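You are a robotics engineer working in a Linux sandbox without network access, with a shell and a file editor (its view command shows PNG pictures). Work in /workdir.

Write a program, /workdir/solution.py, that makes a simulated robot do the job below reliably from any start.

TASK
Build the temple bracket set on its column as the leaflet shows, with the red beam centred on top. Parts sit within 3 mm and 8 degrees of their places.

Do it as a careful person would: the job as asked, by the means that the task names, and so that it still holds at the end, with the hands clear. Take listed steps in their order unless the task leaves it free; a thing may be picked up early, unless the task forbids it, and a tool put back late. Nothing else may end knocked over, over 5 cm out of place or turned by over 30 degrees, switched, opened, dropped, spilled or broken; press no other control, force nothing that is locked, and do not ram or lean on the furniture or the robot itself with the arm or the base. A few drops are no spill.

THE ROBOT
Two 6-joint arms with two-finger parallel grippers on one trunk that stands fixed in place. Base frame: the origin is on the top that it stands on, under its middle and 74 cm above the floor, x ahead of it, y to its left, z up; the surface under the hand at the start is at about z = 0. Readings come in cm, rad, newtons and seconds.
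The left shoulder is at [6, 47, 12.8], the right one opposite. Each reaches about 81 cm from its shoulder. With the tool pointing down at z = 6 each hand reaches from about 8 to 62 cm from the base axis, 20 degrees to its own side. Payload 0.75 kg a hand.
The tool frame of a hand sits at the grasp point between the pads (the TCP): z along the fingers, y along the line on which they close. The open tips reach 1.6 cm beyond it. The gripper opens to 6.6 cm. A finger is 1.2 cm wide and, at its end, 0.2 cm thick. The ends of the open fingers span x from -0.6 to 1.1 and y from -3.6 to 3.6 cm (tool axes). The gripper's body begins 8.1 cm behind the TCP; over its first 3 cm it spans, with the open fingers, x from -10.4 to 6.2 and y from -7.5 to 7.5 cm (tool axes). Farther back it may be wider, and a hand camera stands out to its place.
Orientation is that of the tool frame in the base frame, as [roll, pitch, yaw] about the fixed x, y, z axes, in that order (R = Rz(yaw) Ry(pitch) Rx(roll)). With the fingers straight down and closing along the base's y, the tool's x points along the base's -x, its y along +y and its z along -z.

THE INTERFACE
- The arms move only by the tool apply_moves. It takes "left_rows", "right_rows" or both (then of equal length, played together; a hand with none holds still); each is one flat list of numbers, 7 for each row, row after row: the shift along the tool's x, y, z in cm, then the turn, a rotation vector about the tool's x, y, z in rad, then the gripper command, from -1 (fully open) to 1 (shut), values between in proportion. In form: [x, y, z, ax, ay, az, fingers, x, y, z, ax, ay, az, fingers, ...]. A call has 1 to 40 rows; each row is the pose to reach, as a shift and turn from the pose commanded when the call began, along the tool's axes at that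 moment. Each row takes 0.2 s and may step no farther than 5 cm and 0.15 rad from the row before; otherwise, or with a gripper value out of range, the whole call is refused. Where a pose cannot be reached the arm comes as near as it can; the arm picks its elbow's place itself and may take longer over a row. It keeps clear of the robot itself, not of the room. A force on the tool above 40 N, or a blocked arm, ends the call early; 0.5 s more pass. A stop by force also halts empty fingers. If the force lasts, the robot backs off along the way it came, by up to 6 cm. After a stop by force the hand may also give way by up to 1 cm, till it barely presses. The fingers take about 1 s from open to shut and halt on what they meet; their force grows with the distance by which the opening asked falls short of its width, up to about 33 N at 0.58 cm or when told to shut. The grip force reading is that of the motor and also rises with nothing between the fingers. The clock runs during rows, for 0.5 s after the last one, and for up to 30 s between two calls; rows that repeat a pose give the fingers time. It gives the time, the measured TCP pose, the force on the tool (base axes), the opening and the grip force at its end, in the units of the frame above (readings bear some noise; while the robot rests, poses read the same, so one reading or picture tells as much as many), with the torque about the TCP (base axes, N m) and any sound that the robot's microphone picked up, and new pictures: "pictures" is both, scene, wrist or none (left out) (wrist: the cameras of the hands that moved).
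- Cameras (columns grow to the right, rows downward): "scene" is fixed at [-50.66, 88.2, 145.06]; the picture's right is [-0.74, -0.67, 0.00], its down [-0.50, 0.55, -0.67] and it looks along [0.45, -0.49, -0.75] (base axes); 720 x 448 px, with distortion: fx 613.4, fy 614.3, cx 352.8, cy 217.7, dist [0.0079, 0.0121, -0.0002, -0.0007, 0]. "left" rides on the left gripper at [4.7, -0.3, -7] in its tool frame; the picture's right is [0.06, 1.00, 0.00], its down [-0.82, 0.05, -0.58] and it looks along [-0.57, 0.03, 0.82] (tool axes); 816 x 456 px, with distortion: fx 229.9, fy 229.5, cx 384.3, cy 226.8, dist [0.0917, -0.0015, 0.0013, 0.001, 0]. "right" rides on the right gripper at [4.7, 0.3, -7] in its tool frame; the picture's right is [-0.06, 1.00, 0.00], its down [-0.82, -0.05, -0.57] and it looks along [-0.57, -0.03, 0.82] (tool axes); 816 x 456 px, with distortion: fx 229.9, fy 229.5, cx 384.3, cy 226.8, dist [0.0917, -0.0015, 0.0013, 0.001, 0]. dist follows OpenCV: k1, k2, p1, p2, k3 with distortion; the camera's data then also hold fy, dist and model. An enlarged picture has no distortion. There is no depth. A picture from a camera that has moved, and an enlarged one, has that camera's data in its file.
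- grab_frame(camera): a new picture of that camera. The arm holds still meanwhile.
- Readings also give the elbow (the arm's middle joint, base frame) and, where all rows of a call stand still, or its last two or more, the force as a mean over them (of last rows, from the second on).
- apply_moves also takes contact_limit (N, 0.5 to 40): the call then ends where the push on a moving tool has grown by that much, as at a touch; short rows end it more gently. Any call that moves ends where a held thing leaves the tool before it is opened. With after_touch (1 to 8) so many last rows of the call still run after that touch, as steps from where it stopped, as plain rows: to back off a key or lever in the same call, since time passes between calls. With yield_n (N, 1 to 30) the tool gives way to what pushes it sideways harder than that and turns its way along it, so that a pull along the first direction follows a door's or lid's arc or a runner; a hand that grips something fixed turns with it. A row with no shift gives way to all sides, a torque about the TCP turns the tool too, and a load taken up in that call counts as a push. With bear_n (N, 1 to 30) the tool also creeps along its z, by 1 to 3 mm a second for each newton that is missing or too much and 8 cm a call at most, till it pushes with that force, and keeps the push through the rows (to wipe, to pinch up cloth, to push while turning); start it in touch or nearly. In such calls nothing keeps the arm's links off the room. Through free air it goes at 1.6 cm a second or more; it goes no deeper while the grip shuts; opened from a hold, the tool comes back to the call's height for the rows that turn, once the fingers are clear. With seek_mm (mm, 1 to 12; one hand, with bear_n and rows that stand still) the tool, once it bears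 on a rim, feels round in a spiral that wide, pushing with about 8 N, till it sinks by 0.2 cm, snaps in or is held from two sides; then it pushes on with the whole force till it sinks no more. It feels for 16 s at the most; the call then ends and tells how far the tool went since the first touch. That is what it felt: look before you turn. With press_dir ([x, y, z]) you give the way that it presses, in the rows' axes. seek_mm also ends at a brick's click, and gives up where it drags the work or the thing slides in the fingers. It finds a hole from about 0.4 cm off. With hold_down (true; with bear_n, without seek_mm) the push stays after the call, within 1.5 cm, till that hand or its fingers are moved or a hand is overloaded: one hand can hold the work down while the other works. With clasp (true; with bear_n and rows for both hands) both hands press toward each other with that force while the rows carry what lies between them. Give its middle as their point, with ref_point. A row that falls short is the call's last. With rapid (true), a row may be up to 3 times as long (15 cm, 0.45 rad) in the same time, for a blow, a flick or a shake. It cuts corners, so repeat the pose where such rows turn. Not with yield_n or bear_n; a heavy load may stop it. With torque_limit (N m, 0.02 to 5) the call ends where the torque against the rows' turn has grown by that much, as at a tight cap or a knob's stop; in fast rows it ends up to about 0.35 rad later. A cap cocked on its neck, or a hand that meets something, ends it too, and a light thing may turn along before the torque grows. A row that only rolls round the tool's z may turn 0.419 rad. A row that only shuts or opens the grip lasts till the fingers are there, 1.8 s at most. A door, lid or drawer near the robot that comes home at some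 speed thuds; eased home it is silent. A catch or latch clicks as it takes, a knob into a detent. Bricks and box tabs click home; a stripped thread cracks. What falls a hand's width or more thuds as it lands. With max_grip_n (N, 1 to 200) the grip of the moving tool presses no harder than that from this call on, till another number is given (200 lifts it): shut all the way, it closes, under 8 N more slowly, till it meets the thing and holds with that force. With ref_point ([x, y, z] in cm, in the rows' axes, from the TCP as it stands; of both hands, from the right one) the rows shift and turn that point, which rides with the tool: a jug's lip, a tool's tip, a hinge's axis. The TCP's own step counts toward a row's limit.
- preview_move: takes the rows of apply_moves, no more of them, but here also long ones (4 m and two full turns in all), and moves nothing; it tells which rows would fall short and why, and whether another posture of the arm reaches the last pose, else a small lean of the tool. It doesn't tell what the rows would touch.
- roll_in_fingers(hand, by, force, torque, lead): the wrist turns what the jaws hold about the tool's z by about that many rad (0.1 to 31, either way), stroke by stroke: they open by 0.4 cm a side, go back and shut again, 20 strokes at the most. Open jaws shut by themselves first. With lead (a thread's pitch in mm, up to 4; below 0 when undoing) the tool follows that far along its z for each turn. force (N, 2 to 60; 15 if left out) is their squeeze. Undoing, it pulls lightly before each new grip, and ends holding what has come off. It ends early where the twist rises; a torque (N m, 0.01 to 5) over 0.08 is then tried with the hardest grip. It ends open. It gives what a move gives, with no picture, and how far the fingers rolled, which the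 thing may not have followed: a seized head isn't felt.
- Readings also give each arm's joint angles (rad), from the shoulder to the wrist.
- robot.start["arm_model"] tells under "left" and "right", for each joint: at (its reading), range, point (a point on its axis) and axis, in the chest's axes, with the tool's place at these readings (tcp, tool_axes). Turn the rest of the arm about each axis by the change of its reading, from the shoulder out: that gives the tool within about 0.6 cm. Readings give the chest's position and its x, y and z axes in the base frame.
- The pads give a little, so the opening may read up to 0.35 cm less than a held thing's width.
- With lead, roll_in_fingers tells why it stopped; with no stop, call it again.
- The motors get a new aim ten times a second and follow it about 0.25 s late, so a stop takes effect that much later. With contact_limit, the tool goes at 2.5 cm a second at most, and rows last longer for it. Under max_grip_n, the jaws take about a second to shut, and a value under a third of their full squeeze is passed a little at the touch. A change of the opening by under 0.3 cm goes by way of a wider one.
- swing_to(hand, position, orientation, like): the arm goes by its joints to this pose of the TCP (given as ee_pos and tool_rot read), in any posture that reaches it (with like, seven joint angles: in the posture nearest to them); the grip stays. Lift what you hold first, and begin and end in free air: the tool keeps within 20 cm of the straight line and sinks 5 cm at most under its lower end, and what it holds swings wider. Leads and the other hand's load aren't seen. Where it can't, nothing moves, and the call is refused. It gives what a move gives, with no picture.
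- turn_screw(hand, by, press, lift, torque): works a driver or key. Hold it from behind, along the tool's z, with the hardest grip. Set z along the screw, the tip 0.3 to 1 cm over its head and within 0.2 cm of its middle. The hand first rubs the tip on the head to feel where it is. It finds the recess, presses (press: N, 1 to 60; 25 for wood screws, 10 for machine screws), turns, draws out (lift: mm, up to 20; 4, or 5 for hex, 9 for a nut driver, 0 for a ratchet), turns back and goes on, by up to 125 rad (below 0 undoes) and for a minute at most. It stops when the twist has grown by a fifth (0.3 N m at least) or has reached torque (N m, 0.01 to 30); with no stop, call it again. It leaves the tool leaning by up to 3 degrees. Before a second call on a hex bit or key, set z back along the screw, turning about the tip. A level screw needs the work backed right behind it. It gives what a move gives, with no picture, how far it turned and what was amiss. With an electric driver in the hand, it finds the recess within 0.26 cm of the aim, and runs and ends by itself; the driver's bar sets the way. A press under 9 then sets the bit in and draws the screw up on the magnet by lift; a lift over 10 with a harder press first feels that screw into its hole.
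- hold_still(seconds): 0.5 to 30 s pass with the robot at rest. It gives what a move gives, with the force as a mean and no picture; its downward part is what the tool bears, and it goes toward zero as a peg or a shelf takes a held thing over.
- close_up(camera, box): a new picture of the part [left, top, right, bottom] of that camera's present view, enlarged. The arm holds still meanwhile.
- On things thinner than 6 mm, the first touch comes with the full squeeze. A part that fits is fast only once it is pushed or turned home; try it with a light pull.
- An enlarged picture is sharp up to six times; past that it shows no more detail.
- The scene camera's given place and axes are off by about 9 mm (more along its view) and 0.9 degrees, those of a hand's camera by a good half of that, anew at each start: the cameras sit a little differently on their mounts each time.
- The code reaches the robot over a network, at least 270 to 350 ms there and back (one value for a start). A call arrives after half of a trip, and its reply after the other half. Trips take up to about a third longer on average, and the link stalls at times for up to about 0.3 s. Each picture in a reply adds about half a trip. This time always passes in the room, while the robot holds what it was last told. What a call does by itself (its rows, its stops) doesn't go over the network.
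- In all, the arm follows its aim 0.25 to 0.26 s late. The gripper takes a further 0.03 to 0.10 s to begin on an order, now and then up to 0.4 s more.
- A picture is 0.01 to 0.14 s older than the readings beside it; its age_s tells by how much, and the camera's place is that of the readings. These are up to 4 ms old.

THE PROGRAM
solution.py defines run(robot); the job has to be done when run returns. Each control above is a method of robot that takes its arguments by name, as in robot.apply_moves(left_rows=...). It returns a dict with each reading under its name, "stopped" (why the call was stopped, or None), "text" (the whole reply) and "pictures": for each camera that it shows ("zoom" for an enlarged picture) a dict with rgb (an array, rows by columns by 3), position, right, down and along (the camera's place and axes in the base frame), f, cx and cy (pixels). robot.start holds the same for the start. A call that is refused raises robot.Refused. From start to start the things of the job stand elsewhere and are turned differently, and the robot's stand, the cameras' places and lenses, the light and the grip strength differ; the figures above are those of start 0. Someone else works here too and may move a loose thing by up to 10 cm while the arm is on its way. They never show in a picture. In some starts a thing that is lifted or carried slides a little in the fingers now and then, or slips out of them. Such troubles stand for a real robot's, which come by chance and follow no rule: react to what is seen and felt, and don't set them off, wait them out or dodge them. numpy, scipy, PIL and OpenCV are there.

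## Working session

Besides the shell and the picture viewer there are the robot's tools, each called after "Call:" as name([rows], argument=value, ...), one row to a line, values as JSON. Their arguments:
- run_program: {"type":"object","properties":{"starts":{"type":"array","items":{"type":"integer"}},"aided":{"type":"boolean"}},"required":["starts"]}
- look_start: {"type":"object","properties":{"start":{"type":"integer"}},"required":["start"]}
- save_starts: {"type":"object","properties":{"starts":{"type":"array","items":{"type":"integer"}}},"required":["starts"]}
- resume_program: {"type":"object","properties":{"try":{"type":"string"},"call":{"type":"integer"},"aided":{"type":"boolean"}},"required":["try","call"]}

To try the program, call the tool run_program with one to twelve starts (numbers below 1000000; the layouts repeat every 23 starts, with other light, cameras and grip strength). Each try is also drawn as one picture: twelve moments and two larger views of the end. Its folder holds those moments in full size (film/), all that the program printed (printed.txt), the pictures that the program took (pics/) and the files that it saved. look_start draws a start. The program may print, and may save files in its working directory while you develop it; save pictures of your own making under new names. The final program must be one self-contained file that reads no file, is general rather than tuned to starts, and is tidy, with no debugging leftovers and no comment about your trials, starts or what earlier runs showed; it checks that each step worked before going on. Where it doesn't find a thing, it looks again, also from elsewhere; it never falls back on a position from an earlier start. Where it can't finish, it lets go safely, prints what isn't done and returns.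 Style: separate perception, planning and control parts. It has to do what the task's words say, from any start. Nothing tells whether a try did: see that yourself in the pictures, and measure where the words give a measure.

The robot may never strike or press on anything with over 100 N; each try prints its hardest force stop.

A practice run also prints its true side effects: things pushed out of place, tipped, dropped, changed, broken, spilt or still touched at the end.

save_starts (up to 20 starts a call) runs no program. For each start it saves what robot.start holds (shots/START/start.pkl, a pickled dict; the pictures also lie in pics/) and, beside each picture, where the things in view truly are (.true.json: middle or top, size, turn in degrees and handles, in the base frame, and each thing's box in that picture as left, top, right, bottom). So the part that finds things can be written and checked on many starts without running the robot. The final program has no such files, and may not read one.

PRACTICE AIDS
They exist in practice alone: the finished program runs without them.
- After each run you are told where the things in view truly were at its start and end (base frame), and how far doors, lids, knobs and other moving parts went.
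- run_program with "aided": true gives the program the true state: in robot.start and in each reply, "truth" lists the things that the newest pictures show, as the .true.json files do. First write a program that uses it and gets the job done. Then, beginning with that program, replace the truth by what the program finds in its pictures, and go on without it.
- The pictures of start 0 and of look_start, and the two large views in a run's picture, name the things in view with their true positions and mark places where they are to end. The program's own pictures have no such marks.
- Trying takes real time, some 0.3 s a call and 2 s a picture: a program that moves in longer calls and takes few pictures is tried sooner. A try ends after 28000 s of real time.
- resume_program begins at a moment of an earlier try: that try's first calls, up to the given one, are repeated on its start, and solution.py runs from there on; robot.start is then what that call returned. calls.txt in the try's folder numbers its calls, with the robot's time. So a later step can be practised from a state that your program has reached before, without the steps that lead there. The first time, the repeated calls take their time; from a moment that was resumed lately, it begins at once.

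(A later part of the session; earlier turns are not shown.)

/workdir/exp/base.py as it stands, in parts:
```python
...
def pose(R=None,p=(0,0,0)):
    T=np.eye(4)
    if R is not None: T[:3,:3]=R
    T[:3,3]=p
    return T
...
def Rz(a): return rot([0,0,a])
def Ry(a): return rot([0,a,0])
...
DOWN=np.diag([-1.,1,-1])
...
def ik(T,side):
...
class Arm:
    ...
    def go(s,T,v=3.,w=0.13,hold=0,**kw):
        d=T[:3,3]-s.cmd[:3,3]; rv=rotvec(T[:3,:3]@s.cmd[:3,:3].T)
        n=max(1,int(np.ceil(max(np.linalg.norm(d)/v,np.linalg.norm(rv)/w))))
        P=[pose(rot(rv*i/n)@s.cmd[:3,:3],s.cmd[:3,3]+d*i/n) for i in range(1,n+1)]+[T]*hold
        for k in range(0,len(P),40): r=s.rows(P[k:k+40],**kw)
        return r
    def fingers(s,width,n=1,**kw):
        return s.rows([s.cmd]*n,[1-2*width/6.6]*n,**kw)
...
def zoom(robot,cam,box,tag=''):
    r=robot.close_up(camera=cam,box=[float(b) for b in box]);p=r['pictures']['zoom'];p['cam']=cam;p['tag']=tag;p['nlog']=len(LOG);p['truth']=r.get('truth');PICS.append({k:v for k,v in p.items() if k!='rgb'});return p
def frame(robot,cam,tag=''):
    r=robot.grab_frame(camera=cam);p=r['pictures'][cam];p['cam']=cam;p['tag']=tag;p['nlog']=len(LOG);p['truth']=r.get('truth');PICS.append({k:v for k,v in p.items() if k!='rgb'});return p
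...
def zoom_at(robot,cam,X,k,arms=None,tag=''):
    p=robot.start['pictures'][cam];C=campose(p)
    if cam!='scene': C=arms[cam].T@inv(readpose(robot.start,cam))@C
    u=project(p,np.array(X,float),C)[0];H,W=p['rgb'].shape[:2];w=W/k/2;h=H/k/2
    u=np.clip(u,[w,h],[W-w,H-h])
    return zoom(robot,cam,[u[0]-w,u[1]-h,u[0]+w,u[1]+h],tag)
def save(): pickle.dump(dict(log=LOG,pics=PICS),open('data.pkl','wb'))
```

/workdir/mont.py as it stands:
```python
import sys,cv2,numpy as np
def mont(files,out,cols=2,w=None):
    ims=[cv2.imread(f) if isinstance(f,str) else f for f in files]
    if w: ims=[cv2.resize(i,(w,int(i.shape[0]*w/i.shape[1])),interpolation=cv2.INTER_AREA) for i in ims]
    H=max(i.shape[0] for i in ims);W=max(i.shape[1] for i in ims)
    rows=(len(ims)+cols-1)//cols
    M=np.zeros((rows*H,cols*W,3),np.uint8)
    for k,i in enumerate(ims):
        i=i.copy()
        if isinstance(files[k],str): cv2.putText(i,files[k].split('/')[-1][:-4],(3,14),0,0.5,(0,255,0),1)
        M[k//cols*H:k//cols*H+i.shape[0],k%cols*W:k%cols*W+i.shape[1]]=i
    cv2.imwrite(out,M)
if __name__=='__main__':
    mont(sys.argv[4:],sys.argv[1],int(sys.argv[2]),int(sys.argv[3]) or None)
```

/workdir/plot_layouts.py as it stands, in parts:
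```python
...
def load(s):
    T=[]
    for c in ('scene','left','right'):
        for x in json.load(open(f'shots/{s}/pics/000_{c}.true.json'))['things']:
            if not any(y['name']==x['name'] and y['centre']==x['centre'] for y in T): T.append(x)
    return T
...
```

Call:
run_program(starts=[6,7], aided=true)

```text
start 6: the program ran to its end; ended at 172 s after 148 calls; force stops 0; side effects: none; picture: runs/004_start6/film.png
truly, at the start (base frame, cm): stone-footed column middle [40.1, -18.7, 4.5], turned 20.0 degrees; large bearing block middle [23.7, -0.3, 1.8], turned -101.0 degrees; short reddish arm middle [17.6, 17.3, 1.6], turned -92.0 degrees; short black arm middle [28.4, 14.7, 1.6], turned -102.0 degrees; long reddish arm middle [38.8, 23.5, 1.6], turned 87.0 degrees; long black arm middle [44.9, 13.6, 1.6], turned -84.0 degrees; small bearing block middle [38.1, 7.3, 1.2], turned -42.0 degrees; small bearing block middle [35.8, -0.8, 1.2], turned -73.0 degrees; small bearing block middle [30.0, -7.7, 1.2], turned -142.0 degrees; small bearing block middle [22.2, -10.6, 1.2], turned 82.0 degrees; small bearing block middle [37.5, -40.8, 1.2], turned 137.0 degrees; small bearing block middle [27.7, -47.8, 1.2], turned -117.0 degrees; small bearing block middle [19.4, -40.1, 1.2], turned 48.0 degrees; eave beam middle [46.6, -43.4, 1.2], turned -82.0 degrees; plain panel middle [39.8, 44.8, 6.5], turned 0.0 degrees; lattice panel middle [39.8, 49.2, 6.5], turned 0.0 degrees
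truly, at the end (base frame, cm): stone-footed column middle [38.1, -12.0, 4.5], turned 33.0 degrees; large bearing block middle [23.7, -0.3, 1.8], turned -101.0 degrees; short reddish arm middle [17.6, 17.3, 1.6], turned -92.0 degrees; short black arm middle [28.4, 14.7, 1.6], turned -102.0 degrees; long reddish arm middle [38.8, 23.5, 1.6], turned 87.0 degrees; long black arm middle [44.9, 13.6, 1.6], turned -84.0 degrees; small bearing block middle [38.1, 7.3, 1.2], turned -42.0 degrees; small bearing block middle [35.8, -0.8, 1.2], turned -73.0 degrees; small bearing block middle [30.0, -7.7, 1.2], turned -142.0 degrees; small bearing block middle [22.2, -10.6, 1.2], turned 82.0 degrees; small bearing block middle [37.5, -40.8, 1.2], turned 137.0 degrees; small bearing block middle [27.7, -47.8, 1.2], turned -117.0 degrees; small bearing block middle [19.4, -40.1, 1.2], turned 48.0 degrees; eave beam middle [46.6, -43.4, 1.2], turned -82.0 degrees; plain panel middle [39.8, 44.8, 6.5], turned 0.0 degrees; lattice panel middle [39.8, 49.2, 6.5], turned 0.0 degrees
2
[[-0.     0.001  0.001  0.022]
 [ 0.001  0.     0.    -0.036]
 [-0.001  0.    -0.     0.02 ]
 [ 0.     0.     0.     0.   ]]
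t: 1.9
left_ee_pos: [39.69, 47.02, 26.59]
left_tool_rot: [-3.14, -0.011, 3.139]
left_contact_force: [-1.3, -0.5, -0.8]
left_moment: [-0.02, -0.1, 0.0]
left_opening: 6.6
left_grasp_force: 0.0
left_joint angles: [-0.002, -0.061, 0.0, 1.517, 0.002, 1.698, -0.003]
left_elbow: [10.1, 47.0, 43.1]
right_ee_pos: [35.95, -12.48, 16.15]
right_tool_rot: [-3.138, 0.0, -2.452]
right_contact_force: [-4.2, -3.7, -1.3]
right_moment: [-0.11, 0.06, -0.04]
right_opening: 6.6
right_grasp_force: 0.1
right_joint angles: [0.857, 0.349, 0.0, 1.316, -0.003, 1.478, 0.168]
right_elbow: [16.39, -35.0, 39.01]
right joints allow a turn about the tool's z of: [2.793, -3.142]
chest position: [-0.0, 0.01, 12.79]
chest axes: [[1.0, 0.0, 0.0], [0.0, 1.0, 0.0], [0.0, 0.0, 1.0]]
135.03043961524963
157.09102082252502

start 7: the program ran to its end; ended at 167 s after 148 calls; force stops 0; side effects: none; picture: runs/004_start7/film.png
truly, at the start (base frame, cm): stone-footed column middle [42.7, -20.9, 4.5], turned -177.0 degrees; large bearing block middle [40.7, 7.0, 1.8], turned 117.0 degrees; short reddish arm middle [20.9, 4.7, 1.6], turned 100.0 degrees; short black arm middle [44.9, 24.1, 1.6], turned -63.0 degrees; long reddish arm middle [30.2, -2.7, 1.6], turned 76.0 degrees; long black arm middle [12.9, 6.2, 1.6], turned 75.0 degrees; small bearing block middle [37.8, -1.7, 1.2], turned 134.0 degrees; small bearing block middle [20.3, -30.0, 1.2], turned -10.0 degrees; small bearing block middle [31.2, -50.6, 1.2], turned -5.0 degrees; small bearing block middle [38.0, -48.9, 1.2], turned 131.0 degrees; small bearing block middle [41.4, -35.4, 1.2], turned 65.0 degrees; small bearing block middle [21.6, -24.1, 1.2], turned -50.0 degrees; small bearing block middle [22.0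, -41.1, 1.2], turned -11.0 degrees; eave beam middle [48.7, -47.2, 1.2], turned 93.0 degrees; arch panel middle [39.8, 48.6, 6.5], turned 0.0 degrees; lattice panel middle [39.8, 44.2, 6.5], turned 0.0 degrees
truly, at the end (base frame, cm): stone-footed column middle [42.8, -20.4, 4.5], turned -178.0 degrees; large bearing block middle [40.7, 7.0, 1.8], turned 117.0 degrees; short reddish arm middle [20.9, 4.7, 1.6], turned 100.0 degrees; short black arm middle [44.9, 24.1, 1.6], turned -63.0 degrees; long reddish arm middle [30.2, -2.7, 1.6], turned 76.0 degrees; long black arm middle [12.9, 6.2, 1.6], turned 75.0 degrees; small bearing block middle [37.8, -1.7, 1.2], turned 134.0 degrees; small bearing block middle [20.3, -30.0, 1.2], turned -10.0 degrees; small bearing block middle [31.2, -50.6, 1.2], turned -5.0 degrees; small bearing block middle [38.0, -48.9, 1.2], turned 131.0 degrees; small bearing block middle [41.4, -35.4, 1.2], turned 65.0 degrees; small bearing block middle [21.6, -24.1, 1.2], turned -50.0 degrees; small bearing block middle [22.0, -41.1, 1.2], turned -11.0 degrees; eave beam middle [48.7, -47.2, 1.2], turned 93.0 degrees; arch panel middle [39.8, 48.6, 6.5], turned 0.0 degrees; lattice panel middle [39.8, 44.2, 6.5], turned 0.0 degrees
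2
[[ 0.    -0.002 -0.002 -0.009]
 [-0.002 -0.    -0.001 -0.008]
 [ 0.002 -0.001  0.    -0.036]
 [ 0.     0.     0.     0.   ]]
t: 2.7
left_ee_pos: [39.68, 47.09, 25.72]
left_tool_rot: [3.14, -0.007, 3.142]
left_contact_force: [0.1, -0.5, 0.9]
left_moment: [-0.02, 0.11, -0.01]
left_opening: 6.6
left_grasp_force: 0.0
left_joint angles: [-0.002, -0.066, 0.0, 1.552, -0.002, 1.663, -0.002]
left_elbow: [9.92, 47.0, 43.1]
right_ee_pos: [35.69, -12.83, 15.9]
right_tool_rot: [-3.133, -0.007, -2.447]
right_contact_force: [-3.9, -3.7, -1.3]
right_moment: [-0.11, 0.1, -0.01]
right_opening: 6.6
right_grasp_force: 0.0
right_joint angles: [0.859, 0.34, 0.0, 1.337, -0.007, 1.473, 0.164]
right_elbow: [16.19, -35.19, 39.08]
right joints allow a turn about the tool's z of: [2.793, -3.142]
chest position: [-0.0, 0.02, 12.81]
chest axes: [[1.0, 0.0, 0.0], [0.0, 1.0, 0.0], [0.0, 0.0, 1.0]]
133.35529851913452
154.29432272911072
```

```bash
cd /workdir; ls runs runs/*start7
```

```text
runs:
003_start6
004_start6
004_start7

runs/004_start7:
calls.txt
data.pkl
film
film.png
pics
printed.txt
solution.py
```

```bash
cd /workdir; cat > an1.py <<'E'
import sys;sys.path.insert(0,'exp')
from base import *
np.set_printoptions(linewidth=200,suppress=True,precision=1)
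for run in sys.argv[1:]:
  L=pickle.load(open(run+'/data.pkl','rb'))['log']
  q0=ik(L[0]['cmd'],'right')
  for l in L:
    qc=ik(l['cmd'],'right');q=ik(l['T'],'right')
    print('%5s'%l['tag'],l['r']['t'],(qc-q0)*1000,(q-q0)*1000 if l['tag'][0]=='j' else (q-qc)*1000,(l['T']-l['cmd'])[:3,3]*10,l['r']['right_contact_force'])
E
python3 an1.py runs/004_start6; python3 -c "import matplotlib; print(matplotlib.__version__)"; pip list 2>/dev/null
```

```text
   go 1.9 [0. 0. 0. 0. 0. 0.] [ -4.5 -14.5  17.2  -3.6  -2.1   6.3] [-0.5 -4.8  1.5] [-4.2, -3.7, -1.3]
 hold 3.4 [ 0.  0.  0. -0.  0. -0.] [-2.7 -7.7  8.5 -3.6 -0.2  5. ] [ 0.1 -2.9  1. ] [-3.2, -3.6, -1.4]
 hold 4.9 [ 0.  0.  0. -0.  0. -0.] [-2.3 -8.1  8.5 -3.9 -1.7  5.4] [ 0.2 -2.6  1.2] [-2.3, -3.7, -0.8]
 hold 6.4 [ 0.  0.  0. -0.  0. -0.] [-2.2 -7.3  7.  -3.9 -1.   5.6] [ 0.3 -2.4  1.3] [-2.5, -3.0, -0.7]
   j0 7.5 [ 4. -0.  0.  0. -0. -0.] [ 1.5 -7.4  7.  -3.9 -1.   5.3] [ 0.4 -2.5  1.3] [-1.3, -2.6, -0.4]
   j0 8.6 [ 8. -0.  0. -0. -0. -0.] [ 5.9 -5.3  3.4 -4.1 -0.5  4.7] [ 0.8 -1.8  1.4] [-0.9, -1.1, -0.2]
   j0 9.7 [12. -0.  0.  0.  0.  0.] [10.  -5.9  4.7 -4.2 -2.2  4.8] [ 0.8 -1.8  1.3] [-3.4, -2.8, -0.6]
   j0 10.8 [16. -0.  0. -0.  0. -0.] [13.  -6.4  6.2 -4.4 -4.1  4.8] [ 1.2 -2.1  1.1] [-1.2, -1.2, 0.2]
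   j0 11.8 [20. -0.  0. -0.  0. -0.] [16.5 -6.4  5.9 -2.7 -6.1  5.2] [ 1.5 -1.6  1.2] [0.6, 0.2, 1.9]
   j0 12.9 [24. -0.  0. -0. -0. -0.] [20.2 -5.2  4.3 -3.9 -0.5  4. ] [ 1.3 -2.4  1.1] [-3.7, -4.6, -1.6]
   j0 13.9 [28. -0.  0.  0.  0. -0.] [24.6 -3.7  1.7 -3.9  0.6  4.4] [ 1.4 -2.   1.2] [-1.7, -2.6, 0.1]
   j0 15.0 [24. -0.  0. -0. -0. -0.] [24.6 -3.9  2.  -4.1 -0.5  2.4] [ 0.1 -0.7  1.2] [-1.0, -1.4, -0.1]
   j0 16.1 [20. -0.  0. -0.  0. -0.] [23.9 -3.7  2.1 -4.1 -0.7  1.6] [-1.   0.3  1.1] [-1.7, -1.2, 0.7]
   j0 17.2 [16. -0.  0. -0.  0. -0.] [20.5 -6.3  6.3 -4.2 -3.4 -0.7] [-1.6  0.   1. ] [-1.0, -0.9, 0.1]
   j0 18.2 [12. -0.  0.  0.  0.  0.] [14.7 -5.3  5.2 -4.2 -3.2  1.5] [-0.8 -0.3  0.9] [-0.4, -1.1, -0.5]
   j0 19.3 [ 8. -0.  0. -0. -0. -0.] [11.4 -4.6  3.7 -4.2 -2.5 -0.7] [-0.9  0.1  1. ] [-0.9, -0.5, 0.4]
   j0 20.4 [ 4. -0.  0.  0. -0. -0.] [ 8.5 -4.5  4.2 -4.  -2.1  0.3] [-1.4  0.3  0.8] [-2.1, -1.6, 0.3]
   j0 21.5 [ 0. -0.  0. -0.  0. -0.] [ 5.2 -3.6  2.9 -4.  -1.7 -0. ] [-1.5  0.7  0.8] [-2.0, -3.1, -0.9]
   j0 22.5 [-4. -0.  0. -0. -0. -0.] [ 0.9 -3.2  1.9 -4.  -1.1 -0.3] [-1.3  0.7  0.9] [-0.9, -2.1, 0.7]
   j0 23.6 [-8. -0.  0. -0. -0. -0.] [-2.5 -4.2  4.4 -4.4 -4.6  1.3] [-1.4  0.9  0.6] [0.1, 1.6, 2.2]
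   j0 24.7 [-12.   0.   0.  -0.  -0.  -0.] [-6.6 -3.1  2.8 -4.4 -4.   1.2] [-1.2  1.1  0.6] [0.4, 1.2, 1.6]
   j0 25.8 [-16.   0.   0.   0.   0.   0.] [-12.5  -4.    4.8  -4.4  -5.2   0.3] [-0.7  0.3  0.4] [-0.4, -1.0, -0.1]
   j0 26.9 [-12.   0.   0.  -0.  -0.  -0.] [-12.9  -4.    5.1  -4.4  -5.5  -0. ] [ 0.8 -1.   0.3] [-0.1, -0.5, 0.5]
   j0 28.0 [-8. -0.  0. -0. -0. -0.] [-11.6  -3.8   5.2  -4.4  -5.7   1.2] [ 1.8 -1.8  0.2] [-1.8, -0.9, 0.5]
   j0 29.1 [-4. -0.  0. -0. -0. -0.] [-7.5 -3.1  4.1 -4.4 -5.4  2.3] [ 1.9 -1.6  0.2] [-1.1, -0.7, -0.2]
   j0 30.1 [ 0. -0.  0. -0.  0. -0.] [-2.7 -2.7  4.2 -4.4 -5.8  1.1] [ 1.7 -1.3 -0. ] [-0.8, -0.5, -0.7]
   j1 31.2 [ 0.  4.  0. -0.  0. -0.] [-1.6 -1.8  2.7 -3.6 -0.4  2.1] [ 0.6 -1.5  1.8] [-2.3, -3.1, -1.5]
   j1 32.2 [ 0.  8.  0. -0. -0. -0.] [-0.9 -1.4  4.4 -3.9 -4.5  2.9] [ 0.6 -1.1  3. ] [-1.2, -0.6, 0.8]
   j1 33.3 [ 0. 12.  0.  0.  0.  0.] [-0.4  5.2  1.  -4.9 -1.4  3.5] [ 0.8 -0.9  2.8] [-2.7, -2.5, -0.6]
   j1 34.3 [ 0. 16.  0. -0.  0. -0.] [-0.6  8.1  3.3 -4.4 -3.5  3.2] [ 0.7 -0.9  2.7] [-2.6, -2.0, -0.3]
   j1 35.4 [ 0. 20.  0. -0. -0.  0.] [-0.4  7.9  4.2 -4.4 -4.3  3.4] [ 0.5 -1.   4.3] [-0.2, -0.7, 0.8]
   j1 36.5 [ 0. 24.  0. -0.  0. -0.] [-1.2 15.7  4.  -3.4  0.2  2.5] [ 0.2 -1.7  2.7] [-2.9, -3.4, -1.7]
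   j1 37.6 [ 0. 28.  0.  0.  0.  0.] [-0.5 21.3  1.6 -4.5  2.1  3.3] [ 0.2 -1.4  2.6] [-3.6, -3.9, -1.1]
   j1 38.7 [ 0. 24.  0. -0.  0. -0.] [-1.1 21.1  1.6 -2.7  1.1  2.5] [ 0.4 -1.2  0.9] [-2.6, -3.1, -0.7]
   j1 39.7 [ 0. 20.  0. -0. -0.  0.] [-0.3 22.3 -3.9 -4.2  8.7  3.4] [ 0.2 -1.2  0.1] [-3.4, -4.5, -1.3]
   j1 40.8 [ 0. 16.  0. -0.  0. -0.] [-0.1 22.1 -4.3 -4.5  7.3  3.7] [ 0.5 -0.8 -1.5] [-0.6, -0.7, -0.5]
   j1 41.9 [ 0. 12.  0.  0.  0.  0.] [ 0.1 22.3 -5.  -4.5  7.7  3.8] [ 0.6 -0.7 -3.3] [-1.8, -3.2, -1.7]
   j1 43.0 [ 0.  8.  0. -0. -0. -0.] [-0.3 21.4 -4.9 -3.1  5.3  3.3] [ 0.8 -0.2 -4.7] [1.1, 1.6, 0.7]
   j1 44.1 [ 0.  4.  0. -0.  0. -0.] [-0.3 21.3 -5.1 -3.1  5.6  3.3] [ 0.9 -0.1 -6.5] [1.5, -0.5, -0.2]
   j1 45.2 [ 0. -0.  0. -0.  0. -0.] [ 0.2 21.6 -6.3 -4.1  6.6  3. ] [ 1.   0.1 -8.1] [0.4, 1.2, -1.5]
   j1 46.2 [ 0. -4.  0. -0. -0.  0.] [ 0.1 21.1 -6.2 -3.6  3.9  2.8] [ 1.4  0.6 -9.7] [2.5, 2.2, -0.8]
   j1 47.3 [ 0. -8.  0. -0.  0. -0.] [ 0.1 21.  -6.7 -3.6  4.5  2.8] [  1.5   0.7 -11.4] [2.3, 2.2, 0.1]
   j1 48.4 [  0. -12.   0.   0.   0.   0.] [ 0.9 19.9 -5.6 -5.5  4.9  3.7] [  1.4   0.5 -13. ] [1.6, 2.2, -1.1]
   j1 49.5 [ -0. -16.   0.   0.  -0.  -0.] [ 1.1 11.3 -3.4 -2.2  0.6  3.7] [  1.    1.2 -11.6] [4.1, 3.7, 1.4]
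   j1 50.6 [  0. -12.   0.   0.   0.   0.] [ 0.7 11.3 -3.7 -2.4 -0.1  3.3] [ 1.2  1.1 -9.6] [2.8, 5.2, 0.9]
   j1 51.7 [ 0. -8.  0. -0.  0. -0.] [ 0.8 11.5 -4.4 -2.4  0.4  3.4] [ 1.1  1.1 -7.7] [2.0, 2.3, -0.6]
   j1 52.8 [ 0. -4.  0. -0. -0.  0.] [ 0.8 10.9 -3.9 -2.4  0.4  3.5] [ 0.9  0.9 -5.7] [0.9, 0.8, -0.1]
   j1 53.9 [ 0. -0.  0. -0.  0. -0.] [ 1.  10.7 -3.5 -2.4  0.3  3.6] [ 0.7  0.8 -3.9] [1.3, 1.6, -0.3]
   j2 55.0 [-0. -0.  4. -0.  0. -0.] [ 0.8 10.1 -2.6 -2.2  0.9  3.5] [ 1.1  1.2 -2.7] [2.1, 1.2, 0.1]
   j2 56.1 [-0. -0.  8. -0.  0. -0.] [ 0.9  9.9 -1.2 -1.9  1.8  3.5] [ 1.3  1.6 -1.8] [2.6, 2.0, 1.9]
   j2 57.1 [ 0. -0. 12. -0.  0. -0.] [ 1.1 10.5  5.  -2.7  2.2  2.7] [ 1.   1.1 -2.7] [2.6, 2.4, 1.0]
   j2 58.2 [ 0.  0. 16. -0. -0.  0.] [ 1.2 10.1 14.1 -2.1 -2.5  2.7] [ 0.7  1.  -4. ] [2.5, 2.1, 1.8]
   j2 59.3 [-0.  0. 20. -0. -0. -0.] [ 1.2 10.  15.7 -1.9  3.1  2.7] [ 0.3  0.6 -3.3] [0.1, -0.6, -1.1]
   j2 60.4 [ 0.  0. 24. -0. -0. -0.] [ 0.7 10.  18.3 -1.9  0.4  2.3] [ 1.   1.1 -2.9] [1.8, 3.5, 1.8]
   j2 61.5 [ 0. -0. 28. -0.  0.  0.] [ 0.7 10.3 18.8 -1.8  0.5  2.2] [ 1.5  1.7 -2. ] [-0.6, -0.3, 0.0]
   j2 62.5 [ 0.  0. 24. -0. -0. -0.] [ 0.7  9.4 20.4 -1.1  3.9  2.2] [ 0.1  0.3 -3.2] [0.1, 0.6, 0.8]
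   j2 63.6 [-0.  0. 20. -0. -0. -0.] [ 0.7  9.9 19.6 -1.1  4.2  2.1] [-0.4 -0.3 -4.4] [-1.9, -1.8, -0.4]
   j2 64.7 [ 0.  0. 16. -0. -0.  0.] [ 0.8  9.3 19.1 -1.4  3.2  2.3] [-0.8 -0.8 -5.1] [-1.1, -1.3, -1.0]
   j2 65.8 [ 0. -0. 12. -0.  0. -0.] [ 2.   9.8 10.6 -2.2  6.4  3.6] [-0.8 -0.2 -4. ] [-1.0, -0.6, -0.2]
   j2 66.9 [-0. -0.  8. -0.  0. -0.] [ 2.2  9.5  9.7 -2.5  5.6  4.8] [-1.2 -0.6 -4.8] [-1.0, -0.6, -1.5]
   j2 67.9 [-0. -0.  4. -0.  0. -0.] [ 1.3  9.9  0.9 -1.7  6.8  3.8] [-0.4 -0.1 -3.6] [-2.1, -2.6, -1.5]
   j2 69.0 [ 0. -0.  0. -0.  0. -0.] [ 1.6 10.1  0.5 -3.2  4.1  4.3] [-0.5 -0.4 -4.8] [-0.9, -0.5, -1.2]
   j2 70.1 [ 0.  0. -4. -0. -0. -0.] [ 1.7  9.6  0.2 -3.5  2.9  4.5] [-0.9 -0.9 -5.7] [-1.0, -1.5, -0.7]
   j2 71.2 [ 0. -0. -8. -0.  0. -0.] [ 0.3  9.3 -2.3 -1.1  2.3  1.8] [-0.9 -1.2 -6. ] [-2.4, -1.7, -0.8]
   j2 72.3 [ -0.  -0. -12.  -0.  -0.  -0.] [ 1.   9.  -5.3 -2.7  1.8  3.6] [-1.  -1.3 -6.2] [-1.5, -2.4, -2.2]
   j2 73.4 [  0.  -0. -16.  -0.   0.  -0.] [  1.2   9.3 -10.3  -3.2   3.6   3.9] [-1.  -1.3 -6. ] [-1.8, -2.4, -2.6]
   j2 74.4 [ -0.  -0. -12.  -0.  -0.  -0.] [  1.3   8.8 -10.2  -3.6   2.    4. ] [-0.3 -0.5 -4.6] [-0.2, 0.2, -0.2]
   j2 75.5 [ 0. -0. -8. -0.  0. -0.] [  1.4   8.9 -10.4  -3.9   0.1   4.2] [ 0.6  0.5 -3.4] [0.1, 1.2, 0.3]
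   j2 76.5 [ 0.  0. -4. -0. -0. -0.] [ 1.4  8.4 -9.3 -3.9 -0.5  4.2] [ 1.1  1.1 -2.3] [2.5, 2.8, 1.1]
   j2 77.6 [ 0. -0.  0. -0.  0. -0.] [ 1.3  7.7 -7.2 -3.9 -1.9  4.1] [ 1.6  1.6 -1.4] [2.9, 2.9, 2.3]
   j3 78.7 [ 0. -0.  0. 10.  0.  0.] [ 0.8  9.6 -8.5  1.9  0.6  3.1] [ 2.3  0.8 -1.9] [2.2, 1.7, 0.9]
   j3 79.8 [ 0. -0.  0. 20.  0. -0.] [ 1.7  9.8 -8.1  9.2  0.8  4.3] [ 2.3  0.6 -2.1] [1.5, 2.4, 1.3]
   j3 80.8 [ 0. -0.  0. 30.  0.  0.] [ 0.9  8.5 -3.8 25.5 -1.8  2. ] [ 1.3  0.8 -2.8] [1.6, 2.4, 1.4]
   j3 81.9 [ 0. -0.  0. 40.  0. -0.] [ 1.1  9.5 -6.3 30.8  0.8  3.7] [ 2.   0.3 -2.6] [0.1, -0.5, 0.2]
   j3 83.0 [ 0. -0.  0. 50.  0. -0.] [ 1.   7.3 -3.  45.2  0.2  2.4] [ 0.9  0.3 -2.5] [-0.8, -1.9, -0.5]
   j3 84.0 [ 0. -0.  0. 60.  0.  0.] [ 1.1  7.5 -1.4 50.1 -2.3  2. ] [ 1.7 -0.2 -3.2] [2.9, 2.9, 1.5]
   j3 85.2 [ 0. -0.  0. 70.  0. -0.] [ 0.9  7.8 -1.  64.2  1.6  2.8] [ 0.6 -0.4 -3.4] [-2.0, -1.7, -1.2]
   j3 86.2 [ 0. -0.  0. 60.  0.  0.] [ 1.3  8.4 -2.5 56.2  4.   2. ] [ 0.1 -0.1 -3.2] [-1.5, -1.3, -1.3]
   j3 87.2 [ 0. -0.  0. 50.  0. -0.] [ 1.5  7.9 -1.5 46.   3.1  3. ] [ 0.  -0.1 -3.2] [0.5, 0.2, -0.5]
   j3 88.3 [ 0. -0.  0. 40.  0. -0.] [ 1.8  8.6 -3.4 36.8  3.9  4. ] [ 0.   0.3 -3. ] [0.1, 0.1, -0.4]
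   j3 89.4 [ 0. -0.  0. 30.  0.  0.] [ 1.2  8.2 -3.4 29.6  4.4  2.1] [-0.3  0.4 -2.8] [-1.4, -2.5, -1.4]
   j3 90.6 [ 0. -0.  0. 20.  0. -0.] [ 0.7  7.7 -3.  21.4  3.9  2.3] [-0.4  0.5 -2.6] [0.2, 0.1, 0.6]
   j3 91.6 [ 0. -0.  0. 10.  0.  0.] [ 1.9  8.1 -3.8 10.2  4.1  2.4] [-0.5  0.8 -2.6] [-0.9, -1.9, -0.5]
   j3 92.7 [ 0. -0.  0. -0.  0. -0.] [ 1.4  8.5 -4.4 -0.1  5.1  2.8] [-0.3  0.6 -2.6] [-1.8, -1.4, 0.5]
   j3 93.8 [  0.  -0.   0. -10.   0.   0.] [  1.1   8.   -3.6 -10.7   2.4   2.5] [ 0.1  0.7 -2.6] [-0.1, 1.6, 2.0]
   j3 94.8 [  0.  -0.   0. -20.   0.   0.] [  1.3   8.3  -4.7 -19.7   3.7   3.5] [-0.1  0.9 -2.4] [0.3, 1.1, -0.2]
   j3 95.9 [  0.  -0.   0. -30.   0.   0.] [  1.6   8.1  -3.2 -29.    1.9   4.7] [-0.3  1.1 -2.8] [0.5, 1.4, 1.3]
   j3 97.0 [  0.  -0.   0. -40.   0.   0.] [  1.1   8.6  -3.3 -40.2   1.4   3.2] [ 0.2  0.9 -3. ] [2.2, 1.4, 1.0]
   j3 98.1 [  0.  -0.   0. -30.   0.   0.] [  0.4   9.   -4.1 -36.3   1.    2.2] [ 1.5  0.1 -2.9] [1.6, 1.3, 0.5]
   j3 99.1 [  0.  -0.   0. -20.   0.   0.] [  0.9   9.1  -2.4 -29.3  -1.9   2.1] [ 1.9 -0.  -3.4] [1.2, 1.2, 0.8]
   j3 100.2 [  0.  -0.   0. -10.   0.   0.] [  1.4   8.5  -1.3 -19.9  -0.9   3.7] [ 1.5 -0.3 -3.5] [1.2, 1.5, 0.6]
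   j3 101.2 [ 0. -0.  0. -0.  0. -0.] [ 1.3  7.3  0.2 -5.  -3.6  4.1] [ 0.9  0.4 -3.4] [1.3, 0.5, 0.6]
   j4 102.3 [ 0. -0.  0. -0. 10.  0.] [ 1.3  8.   1.7 -3.9  7.1  3. ] [ 0.4  0.2 -4.2] [-1.5, -1.4, -1.2]
   j4 103.4 [ 0. -0.  0. -0. 20.  0.] [ 1.9  7.8  1.6 -4.5 15.7  4.6] [ 0.5  0.5 -4. ] [0.9, 0.9, 0.3]
   j4 104.4 [ 0. -0.  0. -0. 30.  0.] [ 1.   7.6  1.7 -3.4 22.7  3.6] [ 1.   0.8 -4. ] [1.1, 0.6, -0.3]
   j4 105.5 [ 0. -0.  0. -0. 40.  0.] [ 1.7  9.  -0.6 -4.2 30.9  3.3] [ 1.5  1.7 -4. ] [2.2, 2.4, 1.1]
   j4 106.5 [ 0. -0.  0. -0. 50.  0.] [ 1.5  8.1  1.2 -3.5 46.   3.9] [ 0.5  0.6 -4. ] [1.4, 1.8, 0.5]
   j4 107.6 [ 0. -0.  0. -0. 60. -0.] [ 1.6  6.7  3.4 -4.  48.3  3. ] [ 1.2  1.3 -4.2] [2.4, 1.5, 0.7]
   j4 108.7 [ 0. -0.  0. -0. 70. -0.] [ 1.7  7.2  2.5 -3.1 66.8  2.7] [ 0.1  0.3 -4. ] [-1.2, -1.4, -0.6]
   j4 109.8 [ 0. -0.  0. -0. 60. -0.] [ 1.7  6.9  2.1 -3.9 62.6  2.8] [-0.5 -0.6 -3.7] [-0.9, -0.1, -0.5]
   j4 110.9 [ 0. -0.  0. -0. 50.  0.] [ 2.   7.3  0.9 -4.5 59.4  3.2] [-1.2 -1.4 -3.4] [-2.2, -3.2, -1.9]
   j4 112.0 [ 0. -0.  0. -0. 40.  0.] [ 1.8  8.  -0.8 -4.  45.1  3.2] [-0.4 -0.4 -3.4] [-0.7, -0.1, 0.1]
   j4 113.1 [ 0. -0.  0. -0. 30.  0.] [ 2.4  7.3 -0.5 -5.  39.7  3.9] [-1.1 -1.2 -3.1] [-2.9, -2.6, -1.7]
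   j4 114.1 [ 0. -0.  0. -0. 20.  0.] [ 2.2  6.7  0.4 -5.9 22.3  3. ] [-0.1 -0.4 -3.1] [0.8, 0.2, 0.7]
   j4 115.2 [ 0. -0.  0. -0. 10.  0.] [ 1.8  7.2 -0.5 -4.6 18.4  2.5] [-0.8 -1.1 -3.1] [-0.7, -0.6, 0.0]
   j4 116.2 [ 0. -0.  0. -0.  0. -0.] [ 1.5  7.9 -1.9 -4.9  4.9  2.4] [ 0.  -0.4 -3.1] [0.1, -0.6, -0.3]
   j4 117.3 [  0.  -0.   0.  -0. -10.   0.] [ 2.3  8.  -2.3 -5.7  0.3  3.3] [-0.8 -1.  -3. ] [-1.1, -3.1, -1.0]
   j4 118.4 [  0.  -0.   0.  -0. -20.   0.] [  2.2   7.5  -2.2  -5.5 -16.6   3.2] [ 0.1 -0.  -2.8] [1.6, 1.7, 1.0]
   j4 119.5 [  0.  -0.   0.  -0. -30.   0.] [  2.5   7.7  -2.7  -7.  -25.1   3.7] [ 0.1 -0.2 -2.8] [-1.6, -1.2, -0.5]
   j4 120.5 [  0.  -0.   0.  -0. -40.   0.] [  2.4   7.5  -2.   -6.6 -34.9   3.6] [-0.1 -0.4 -3. ] [-0.3, -0.6, 0.4]
   j4 121.6 [  0.  -0.   0.  -0. -30.   0.] [  2.4   7.4  -1.8  -6.2 -32.9   3.5] [ 0.9  0.9 -2.9] [-0.8, -1.0, -1.0]
   j4 122.7 [  0.  -0.   0.  -0. -20.   0.] [  2.2   6.8  -1.8  -6.2 -20.2   3.3] [ 0.6  0.4 -2.6] [-3.0, -1.6, -2.2]
   j4 123.9 [  0.  -0.   0.  -0. -10.   0.] [  2.9   8.1  -3.7  -7.2 -13.3   4.1] [ 1.2  1.3 -2.6] [1.2, 1.7, 0.2]
   j4 125.0 [ 0. -0.  0. -0.  0. -0.] [ 2.4  8.1 -3.7 -7.2 -1.1  3.5] [ 1.1  0.8 -2.6] [-0.4, -0.6, 0.3]
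   j5 126.0 [ 0. -0.  0. -0.  0. 10.] [ 2.2  6.6 -1.1 -5.7  0.6  8.2] [ 0.3  0.2 -2.7] [-2.1, -4.1, -1.7]
   j5 127.1 [ 0. -0.  0. -0.  0. 20.] [ 2.3  7.4 -3.  -5.6  1.7 17.2] [ 0.4  0.4 -2.5] [0.7, 0.8, 1.3]
   j5 128.2 [ 0. -0.  0. -0.  0. 30.] [ 2.3  7.9 -3.6 -5.6  1.8 25.2] [ 0.5  0.5 -2.6] [2.1, 0.6, 0.5]
   j5 129.3 [ 0. -0.  0. -0.  0. 40.] [ 3.1  7.4 -2.8 -7.5 -3.1 42.2] [ 1.   1.1 -2.6] [2.4, 2.6, 1.1]
   j5 130.3 [ 0. -0.  0. -0.  0. 50.] [ 2.5  6.9 -1.6 -5.9 -1.  47.5] [ 0.5  0.6 -2.7] [-1.7, 0.0, -1.2]
   j5 131.4 [ 0. -0.  0. -0.  0. 60.] [ 2.4  8.2 -3.6 -5.6  0.8 64.3] [ 0.6  0.7 -2.7] [1.0, 0.2, 0.5]
   j5 132.5 [ 0. -0.  0. -0.  0. 70.] [ 2.6  7.8 -2.7 -5.8 -0.7 69.6] [ 0.6  0.8 -2.8] [0.9, 1.0, 1.4]
   j5 133.6 [ 0. -0.  0. -0.  0. 60.] [ 3.1  6.9 -1.3 -7.3  1.2 65.2] [ 0.2  0.2 -2.8] [-0.7, -1.0, -1.3]
   j5 134.6 [ 0. -0.  0. -0.  0. 50.] [ 3.3  7.8 -3.  -2.   2.8 55.8] [-0.6  1.  -2.7] [1.9, 1.3, -0.1]
   j5 135.7 [ 0. -0.  0. -0.  0. 40.] [ 2.6  6.6 -0.9 -0.5 -0.5 48. ] [-0.5  1.1 -2.8] [2.1, 1.4, 1.4]
   j5 136.8 [ 0. -0.  0. -0.  0. 30.] [ 2.6  6.   0.5 -1.  -3.2 36.1] [-0.3  1.2 -2.9] [0.0, 1.3, 0.5]
   j5 137.9 [ 0. -0.  0. -0.  0. 20.] [ 2.4  6.8 -0.4 -1.  -3.1 28.9] [-0.1  1.3 -3. ] [0.6, 2.0, 0.8]
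   j5 138.9 [ 0. -0.  0. -0.  0. 10.] [ 3.   7.  -1.1 -2.3  1.6 17.6] [-0.6  0.7 -2.9] [-0.5, -0.1, 0.4]
   j5 140.0 [ 0. -0.  0. -0.  0. -0.] [ 2.2  6.9 -0.6 -0.7 -1.1  7.7] [-0.3  1.  -3. ] [2.0, 1.6, 0.6]
   j5 141.0 [  0.  -0.   0.  -0.   0. -10.] [ 2.1  6.9 -0.6 -0.9 -2.1 -1.4] [-0.1  1.1 -3. ] [0.9, 2.3, 0.5]
   j5 142.1 [  0.  -0.   0.  -0.   0. -20.] [ 2.5  8.2 -2.2 -2.2  3.5 -9.9] [-0.5  0.5 -3.1] [-2.8, -2.8, -1.6]
   j5 143.1 [  0.  -0.   0.  -0.   0. -30.] [  2.    7.6  -1.3  -0.6   0.9 -20.5] [-0.4  0.8 -3.1] [0.0, 0.0, 0.1]
   j5 144.2 [  0.  -0.   0.  -0.   0. -40.] [  2.1   7.1  -0.6  -0.9  -1.3 -30.4] [-0.2  1.  -3.1] [0.8, 1.2, 0.8]
   j5 145.2 [  0.  -0.   0.  -0.   0. -30.] [  2.4   5.9   0.9  -1.2  -3.6 -32.1] [-0.2  1.1 -3. ] [0.3, 2.0, 0.9]
   j5 146.3 [  0.  -0.   0.  -0.   0. -20.] [  2.9   7.2  -1.1  -2.6   1.3 -21.4] [-0.5  0.7 -3. ] [-2.8, -3.8, -1.2]
   j5 147.4 [  0.  -0.   0.  -0.   0. -10.] [  2.8   8.2  -2.3  -2.2   3.5 -10.6] [-0.6  0.6 -3.1] [-1.0, -1.9, -0.7]
   j5 148.4 [ 0. -0.  0. -0.  0. -0.] [ 3.   7.6 -1.3 -2.4  1.2 -1.4] [-0.5  0.8 -3.1] [1.8, 1.2, -0.1]
  far 151.3 [-578.4 -620.1  989.5   -0.  -369.5 -578.4] [ 7.6  7.7 -6.1  4.5  5.6  4. ] [-0.1  2.8 -0.3] [3.8, 1.3, -0.7]
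 hold 152.7 [-578.4 -620.1  989.5   -0.  -369.5 -578.4] [ 4.9  5.2 -1.9  5.   3.   3.1] [-0.7  2.  -0.8] [3.7, 1.4, -0.2]
  far 155.0 [-451.1  -75.4  319.8   -0.  -244.5 -451.1] [-1.8 -9.5  8.3  7.2 -2.  -1.8] [-1.9 -0.2  1.7] [-3.6, -1.4, -0.5]
 hold 156.5 [-451.1  -75.4  319.8   -0.  -244.5 -451.1] [-1.4 -5.1  3.   7.2 -1.2 -1.3] [-0.8  0.5  1.3] [-3.1, -2.5, -0.8]
  far 159.3 [  28.1  347.5 -383.4   -0.    35.9   28.1] [ -3.9 -11.4  14.9  -4.3  -6.8  -1.2] [ 1.3 -3.1  1.7] [-4.8, -5.7, -1.7]
 hold 160.8 [  28.1  347.5 -383.4   -0.    35.9   28.1] [-3.8 -8.6 10.2 -4.3 -4.8 -1.1] [ 1.6 -2.6  1.6] [-5.2, -5.9, -0.9]
  far 162.8 [ 324.5  202.5 -128.4    0.   -74.2  324.5] [-3.3 34.2 -5.9 -6.7  3.4 -1.9] [  2.6  -1.5 -15.6] [2.5, 7.3, -0.1]
 hold 164.3 [ 324.5  202.5 -128.4    0.   -74.2  324.5] [-2.8 32.5 -3.2 -6.7  2.4 -1.4] [  2.2  -1.8 -15.5] [2.6, 7.1, -0.4]
  far 167.0 [ 230.3 -539.3  561.1    0.   -21.9  230.3] [ 4.  19.7 -8.6 -7.2 -6.   4.3] [ 2.3  4.  -3.5] [1.1, 3.2, 0.5]
 hold 168.5 [ 230.3 -539.3  561.1    0.   -21.9  230.3] [ 3.2 16.1 -4.8 -7.2 -6.2  3.5] [ 2.   2.9 -3.5] [1.8, 3.2, 0.5]
  far 170.7 [ 0.  0.  0. -0.  0. -0.] [  4.  -11.8  16.2  -6.   -6.4   5. ] [-2.3 -1.7  0.6] [-3.7, -4.0, -1.1]
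 hold 172.1 [ 0.  0.  0. -0.  0. -0.] [ 3.6 -6.9  9.3 -6.  -4.4  4.6] [-1.3 -0.8  0.4] [-3.5, -3.7, -1.6]Traceback (most recent call last):
  File "<string>", line 1, in <module>
    import matplotlib; print(matplotlib.__version__)
    ^^^^^^^^^^^^^^^^^
ModuleNotFoundError: No module named 'matplotlib'
```

```bash
cd /workdir; cat > exp/e2.py <<'E'
def run(robot):
    t0=time.time()
    R=Arm(robot,'right');L=Arm(robot,'left');arms={'right':R,'left':L}
    truth=robot.start['truth']
    def find(n,k=0): return [t for t in truth if t['name']==n][k]
    def view(A,X,yaw,z,k,back=2,tag='',full=True):
        P=pose(Rz(yaw)@DOWN,[X[0]+back*np.cos(yaw),X[1]+back*np.sin(yaw),z])
        A.go(P,hold=2)
        if full: frame(robot,A.side,tag)
        zoom_at(robot,A.side,X,k,arms,tag)
    col=find('stone-footed column')['centre']
    view(R,col,0.3,13,1.8,0,'col')
    view(R,col,1.9,13,1.8,-4,'col')
    view(R,[col[0],col[1],8.5],-0.7,13,4,-3,'col')
    b=find('eave beam')['centre']
    view(R,b,0.,13,1.5,0,'beam')
    view(R,[b[0],b[1]-11,1.2],1.3,6,4,-3,'beam')
    s=find('small bearing block',2)['centre']
    view(R,s,0.5,6,3.5,0,'small')
    view(R,s,-0.3,5,4,-6,'small')
    print(time.time()-t0)
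    R.go(pose(DOWN,[30,-38,10]))
    for w in (6.6,4.4,2.2,0):
        R.fingers(w,2);frame(robot,'right','fing');zoom(robot,'right',[250,150,520,300],'fing')
    R.fingers(5.5)
    y=np.radians(find('small bearing block',2)['yaw'])
    R.go(pose(Rz(y)@DOWN,[s[0],s[1],7]));frame(robot,'right','pre')
    R.go(pose(Rz(y)@DOWN,[s[0],s[1],2.3]),v=1,hold=2);frame(robot,'right','at');zoom_at(robot,'scene',s,6,tag='at')
    r=R.fingers(0,1,max_grip_n=12);print(r['text']);frame(robot,'right','grip')
    R.go(pose(Rz(y)@DOWN,[s[0],s[1],16]));frame(robot,'right','lift')
    L.go(pose(Rz(-0.8)@DOWN,[38,20,20]))
    view(L,find('large bearing block')['centre'],-0.5,7,2.5,0,'large')
    view(L,find('large bearing block')['centre'],-1.3,6,3,-8,'large')
    view(L,find('short reddish arm')['centre'],-0.1,7,1.6,-1,'sr')
    view(L,[21.8,-0.6,2.5],-0.5,7,4,-3,'sr')
    L.go(pose(Rz(-1.57)@DOWN,[30,15,14]))
    R.go(pose(Rz(1.57)@DOWN,[30,-12,18]),hold=1)
    # left camera level, looking toward the right hand
    L.go(pose(Rz(-1.57)@Ry(-0.9)@DOWN,[30,8,16]),hold=1)
    frame(robot,'left','hand');zoom_at(robot,'left',R.T[:3,3],5,arms,'hand');zoom_at(robot,'left',R.T[:3,3]+[0,0,8],1.7,arms,'hand')
    R.go(pose(Rz(0)@DOWN,[30,-12,18]),hold=1)
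    zoom_at(robot,'left',R.T[:3,3],5,arms,'hand');zoom_at(robot,'left',R.T[:3,3]+[0,0,8],1.7,arms,'hand')
    R.go(pose(Rz(1.57)@Ry(-1.4)@DOWN,[30,0,17]),hold=1)
    zoom_at(robot,'left',R.T[:3,3],5,arms,'under')
    R.go(pose(Rz(1.2)@Ry(-1.0)@DOWN,[30,0,17]),hold=1)
    zoom_at(robot,'left',R.T[:3,3],5,arms,'under')
    save()
    print(time.time()-t0)
E
cat exp/base.py exp/e2.py > solution.py
```

```text
(no output)
```

Call:
run_program(starts=[7], aided=true)

```text
start 7: the program ran to its end; ended at 94 s after 70 calls; force stops 0; side effects: bracket block is still touched; picture: runs/005_start7/film.png
truly, at the start (base frame, cm): stone-footed column middle [42.7, -20.9, 4.5], turned -177.0 degrees; large bearing block middle [40.7, 7.0, 1.8], turned 117.0 degrees; short reddish arm middle [20.9, 4.7, 1.6], turned 100.0 degrees; short black arm middle [44.9, 24.1, 1.6], turned -63.0 degrees; long reddish arm middle [30.2, -2.7, 1.6], turned 76.0 degrees; long black arm middle [12.9, 6.2, 1.6], turned 75.0 degrees; small bearing block middle [37.8, -1.7, 1.2], turned 134.0 degrees; small bearing block middle [20.3, -30.0, 1.2], turned -10.0 degrees; small bearing block middle [31.2, -50.6, 1.2], turned -5.0 degrees; small bearing block middle [38.0, -48.9, 1.2], turned 131.0 degrees; small bearing block middle [41.4, -35.4, 1.2], turned 65.0 degrees; small bearing block middle [21.6, -24.1, 1.2], turned -50.0 degrees; small bearing block middle [22.0, -41.1, 1.2], turned -11.0 degrees; eave beam middle [48.7, -47.2, 1.2], turned 93.0 degrees; arch panel middle [39.8, 48.6, 6.5], turned 0.0 degrees; lattice panel middle [39.8, 44.2, 6.5], turned 0.0 degrees
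truly, at the end (base frame, cm): stone-footed column middle [42.7, -20.9, 4.5], turned -177.0 degrees; large bearing block middle [40.7, 7.2, 1.8], turned 111.0 degrees; short reddish arm middle [20.9, 4.7, 1.6], turned 100.0 degrees; short black arm middle [44.9, 24.1, 1.6], turned -63.0 degrees; long reddish arm middle [30.2, -2.7, 1.6], turned 76.0 degrees; long black arm middle [12.9, 6.2, 1.6], turned 75.0 degrees; small bearing block middle [37.8, -1.7, 1.2], turned 134.0 degrees; small bearing block middle [20.3, -30.0, 1.2], turned -10.0 degrees; small bearing block middle [30.9, 0.3, 14.2], turned 70.0 degrees; small bearing block middle [38.0, -48.9, 1.2], turned 131.0 degrees; small bearing block middle [41.4, -35.4, 1.2], turned 65.0 degrees; small bearing block middle [21.6, -24.1, 1.2], turned -50.0 degrees; small bearing block middle [22.0, -41.1, 1.2], turned -11.0 degrees; eave beam middle [48.7, -47.2, 1.2], turned 93.0 degrees; censer lid middle [28.3, 34.0, 1.5], turned -90.0 degrees; leaf halo middle [39.8, 35.2, 6.6], turned 0.0 degrees
42.916163206100464
t: 51.5
left_ee_pos: [39.69, 47.04, 25.67]
left_tool_rot: [3.138, -0.005, 3.14]
left_contact_force: [-0.2, -0.8, 0.4]
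left_mean force: [0.24, 0.06, -0.12]
left_moment: [0.02, 0.0, -0.04]
left_opening: 6.6
left_grasp_force: 0.1
left_joint angles: [0.0, -0.068, 0.0, 1.553, -0.003, 1.662, -0.002]
left_elbow: [9.92, 47.0, 43.1]
right_ee_pos: [31.32, -50.35, 2.5]
right_tool_rot: [3.135, 0.009, 3.056]
right_contact_force: [-0.6, 0.8, 3.2]
right_mean force: [-0.31, -0.56, 1.95]
right_moment: [-0.02, 0.03, -0.01]
right_opening: 3.05
right_grasp_force: 12.0
right_joint angles: [-0.138, -0.075, 0.0, 2.407, 0.01, 0.803, -0.059]
right_elbow: [9.59, -47.51, 43.2]
right joints allow a turn about the tool's z of: [2.967, -2.967]
chest position: [-0.0, 0.02, 12.81]
chest axes: [[1.0, 0.0, 0.0], [0.0, 1.0, -0.0001], [0.0, 0.0001, 1.0]]
152.46120715141296
```

```bash
cd /workdir; F=$(ls runs/005_start7/pics/*.png | grep -v 000_); echo $F | wc -w; python3 mont.py v/a.png 2 0 $(echo "$F" | sed -n 1,8p);python3 mont.py v/b.png 2 0 $(echo "$F" | sed -n '10p;12p;14,16p;20,22p');python3 mont.py v/c.png 2 0 $(echo "$F" | sed -n '23,27p;29p;31p;35p');python3 mont.py v/d.png 2 0 $(echo "$F" | sed -n '33p;36,42p'); cat runs/005_start7/pics/00[12]*.json
```

```text
42
{"position": [37.95, -22.46, 19.91], "right": [-0.2334, 0.9724, -0.0022], "down": [0.7996, 0.1932, 0.5686], "along": [0.5534, 0.131, -0.8226], "f": 229.9, "cx": 384.3, "cy": 226.8, "fy": 229.5, "dist": [0.0917, -0.0015, 0.0013, 0.001, 0], "model": "radial", "age_s": 0.017}
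```

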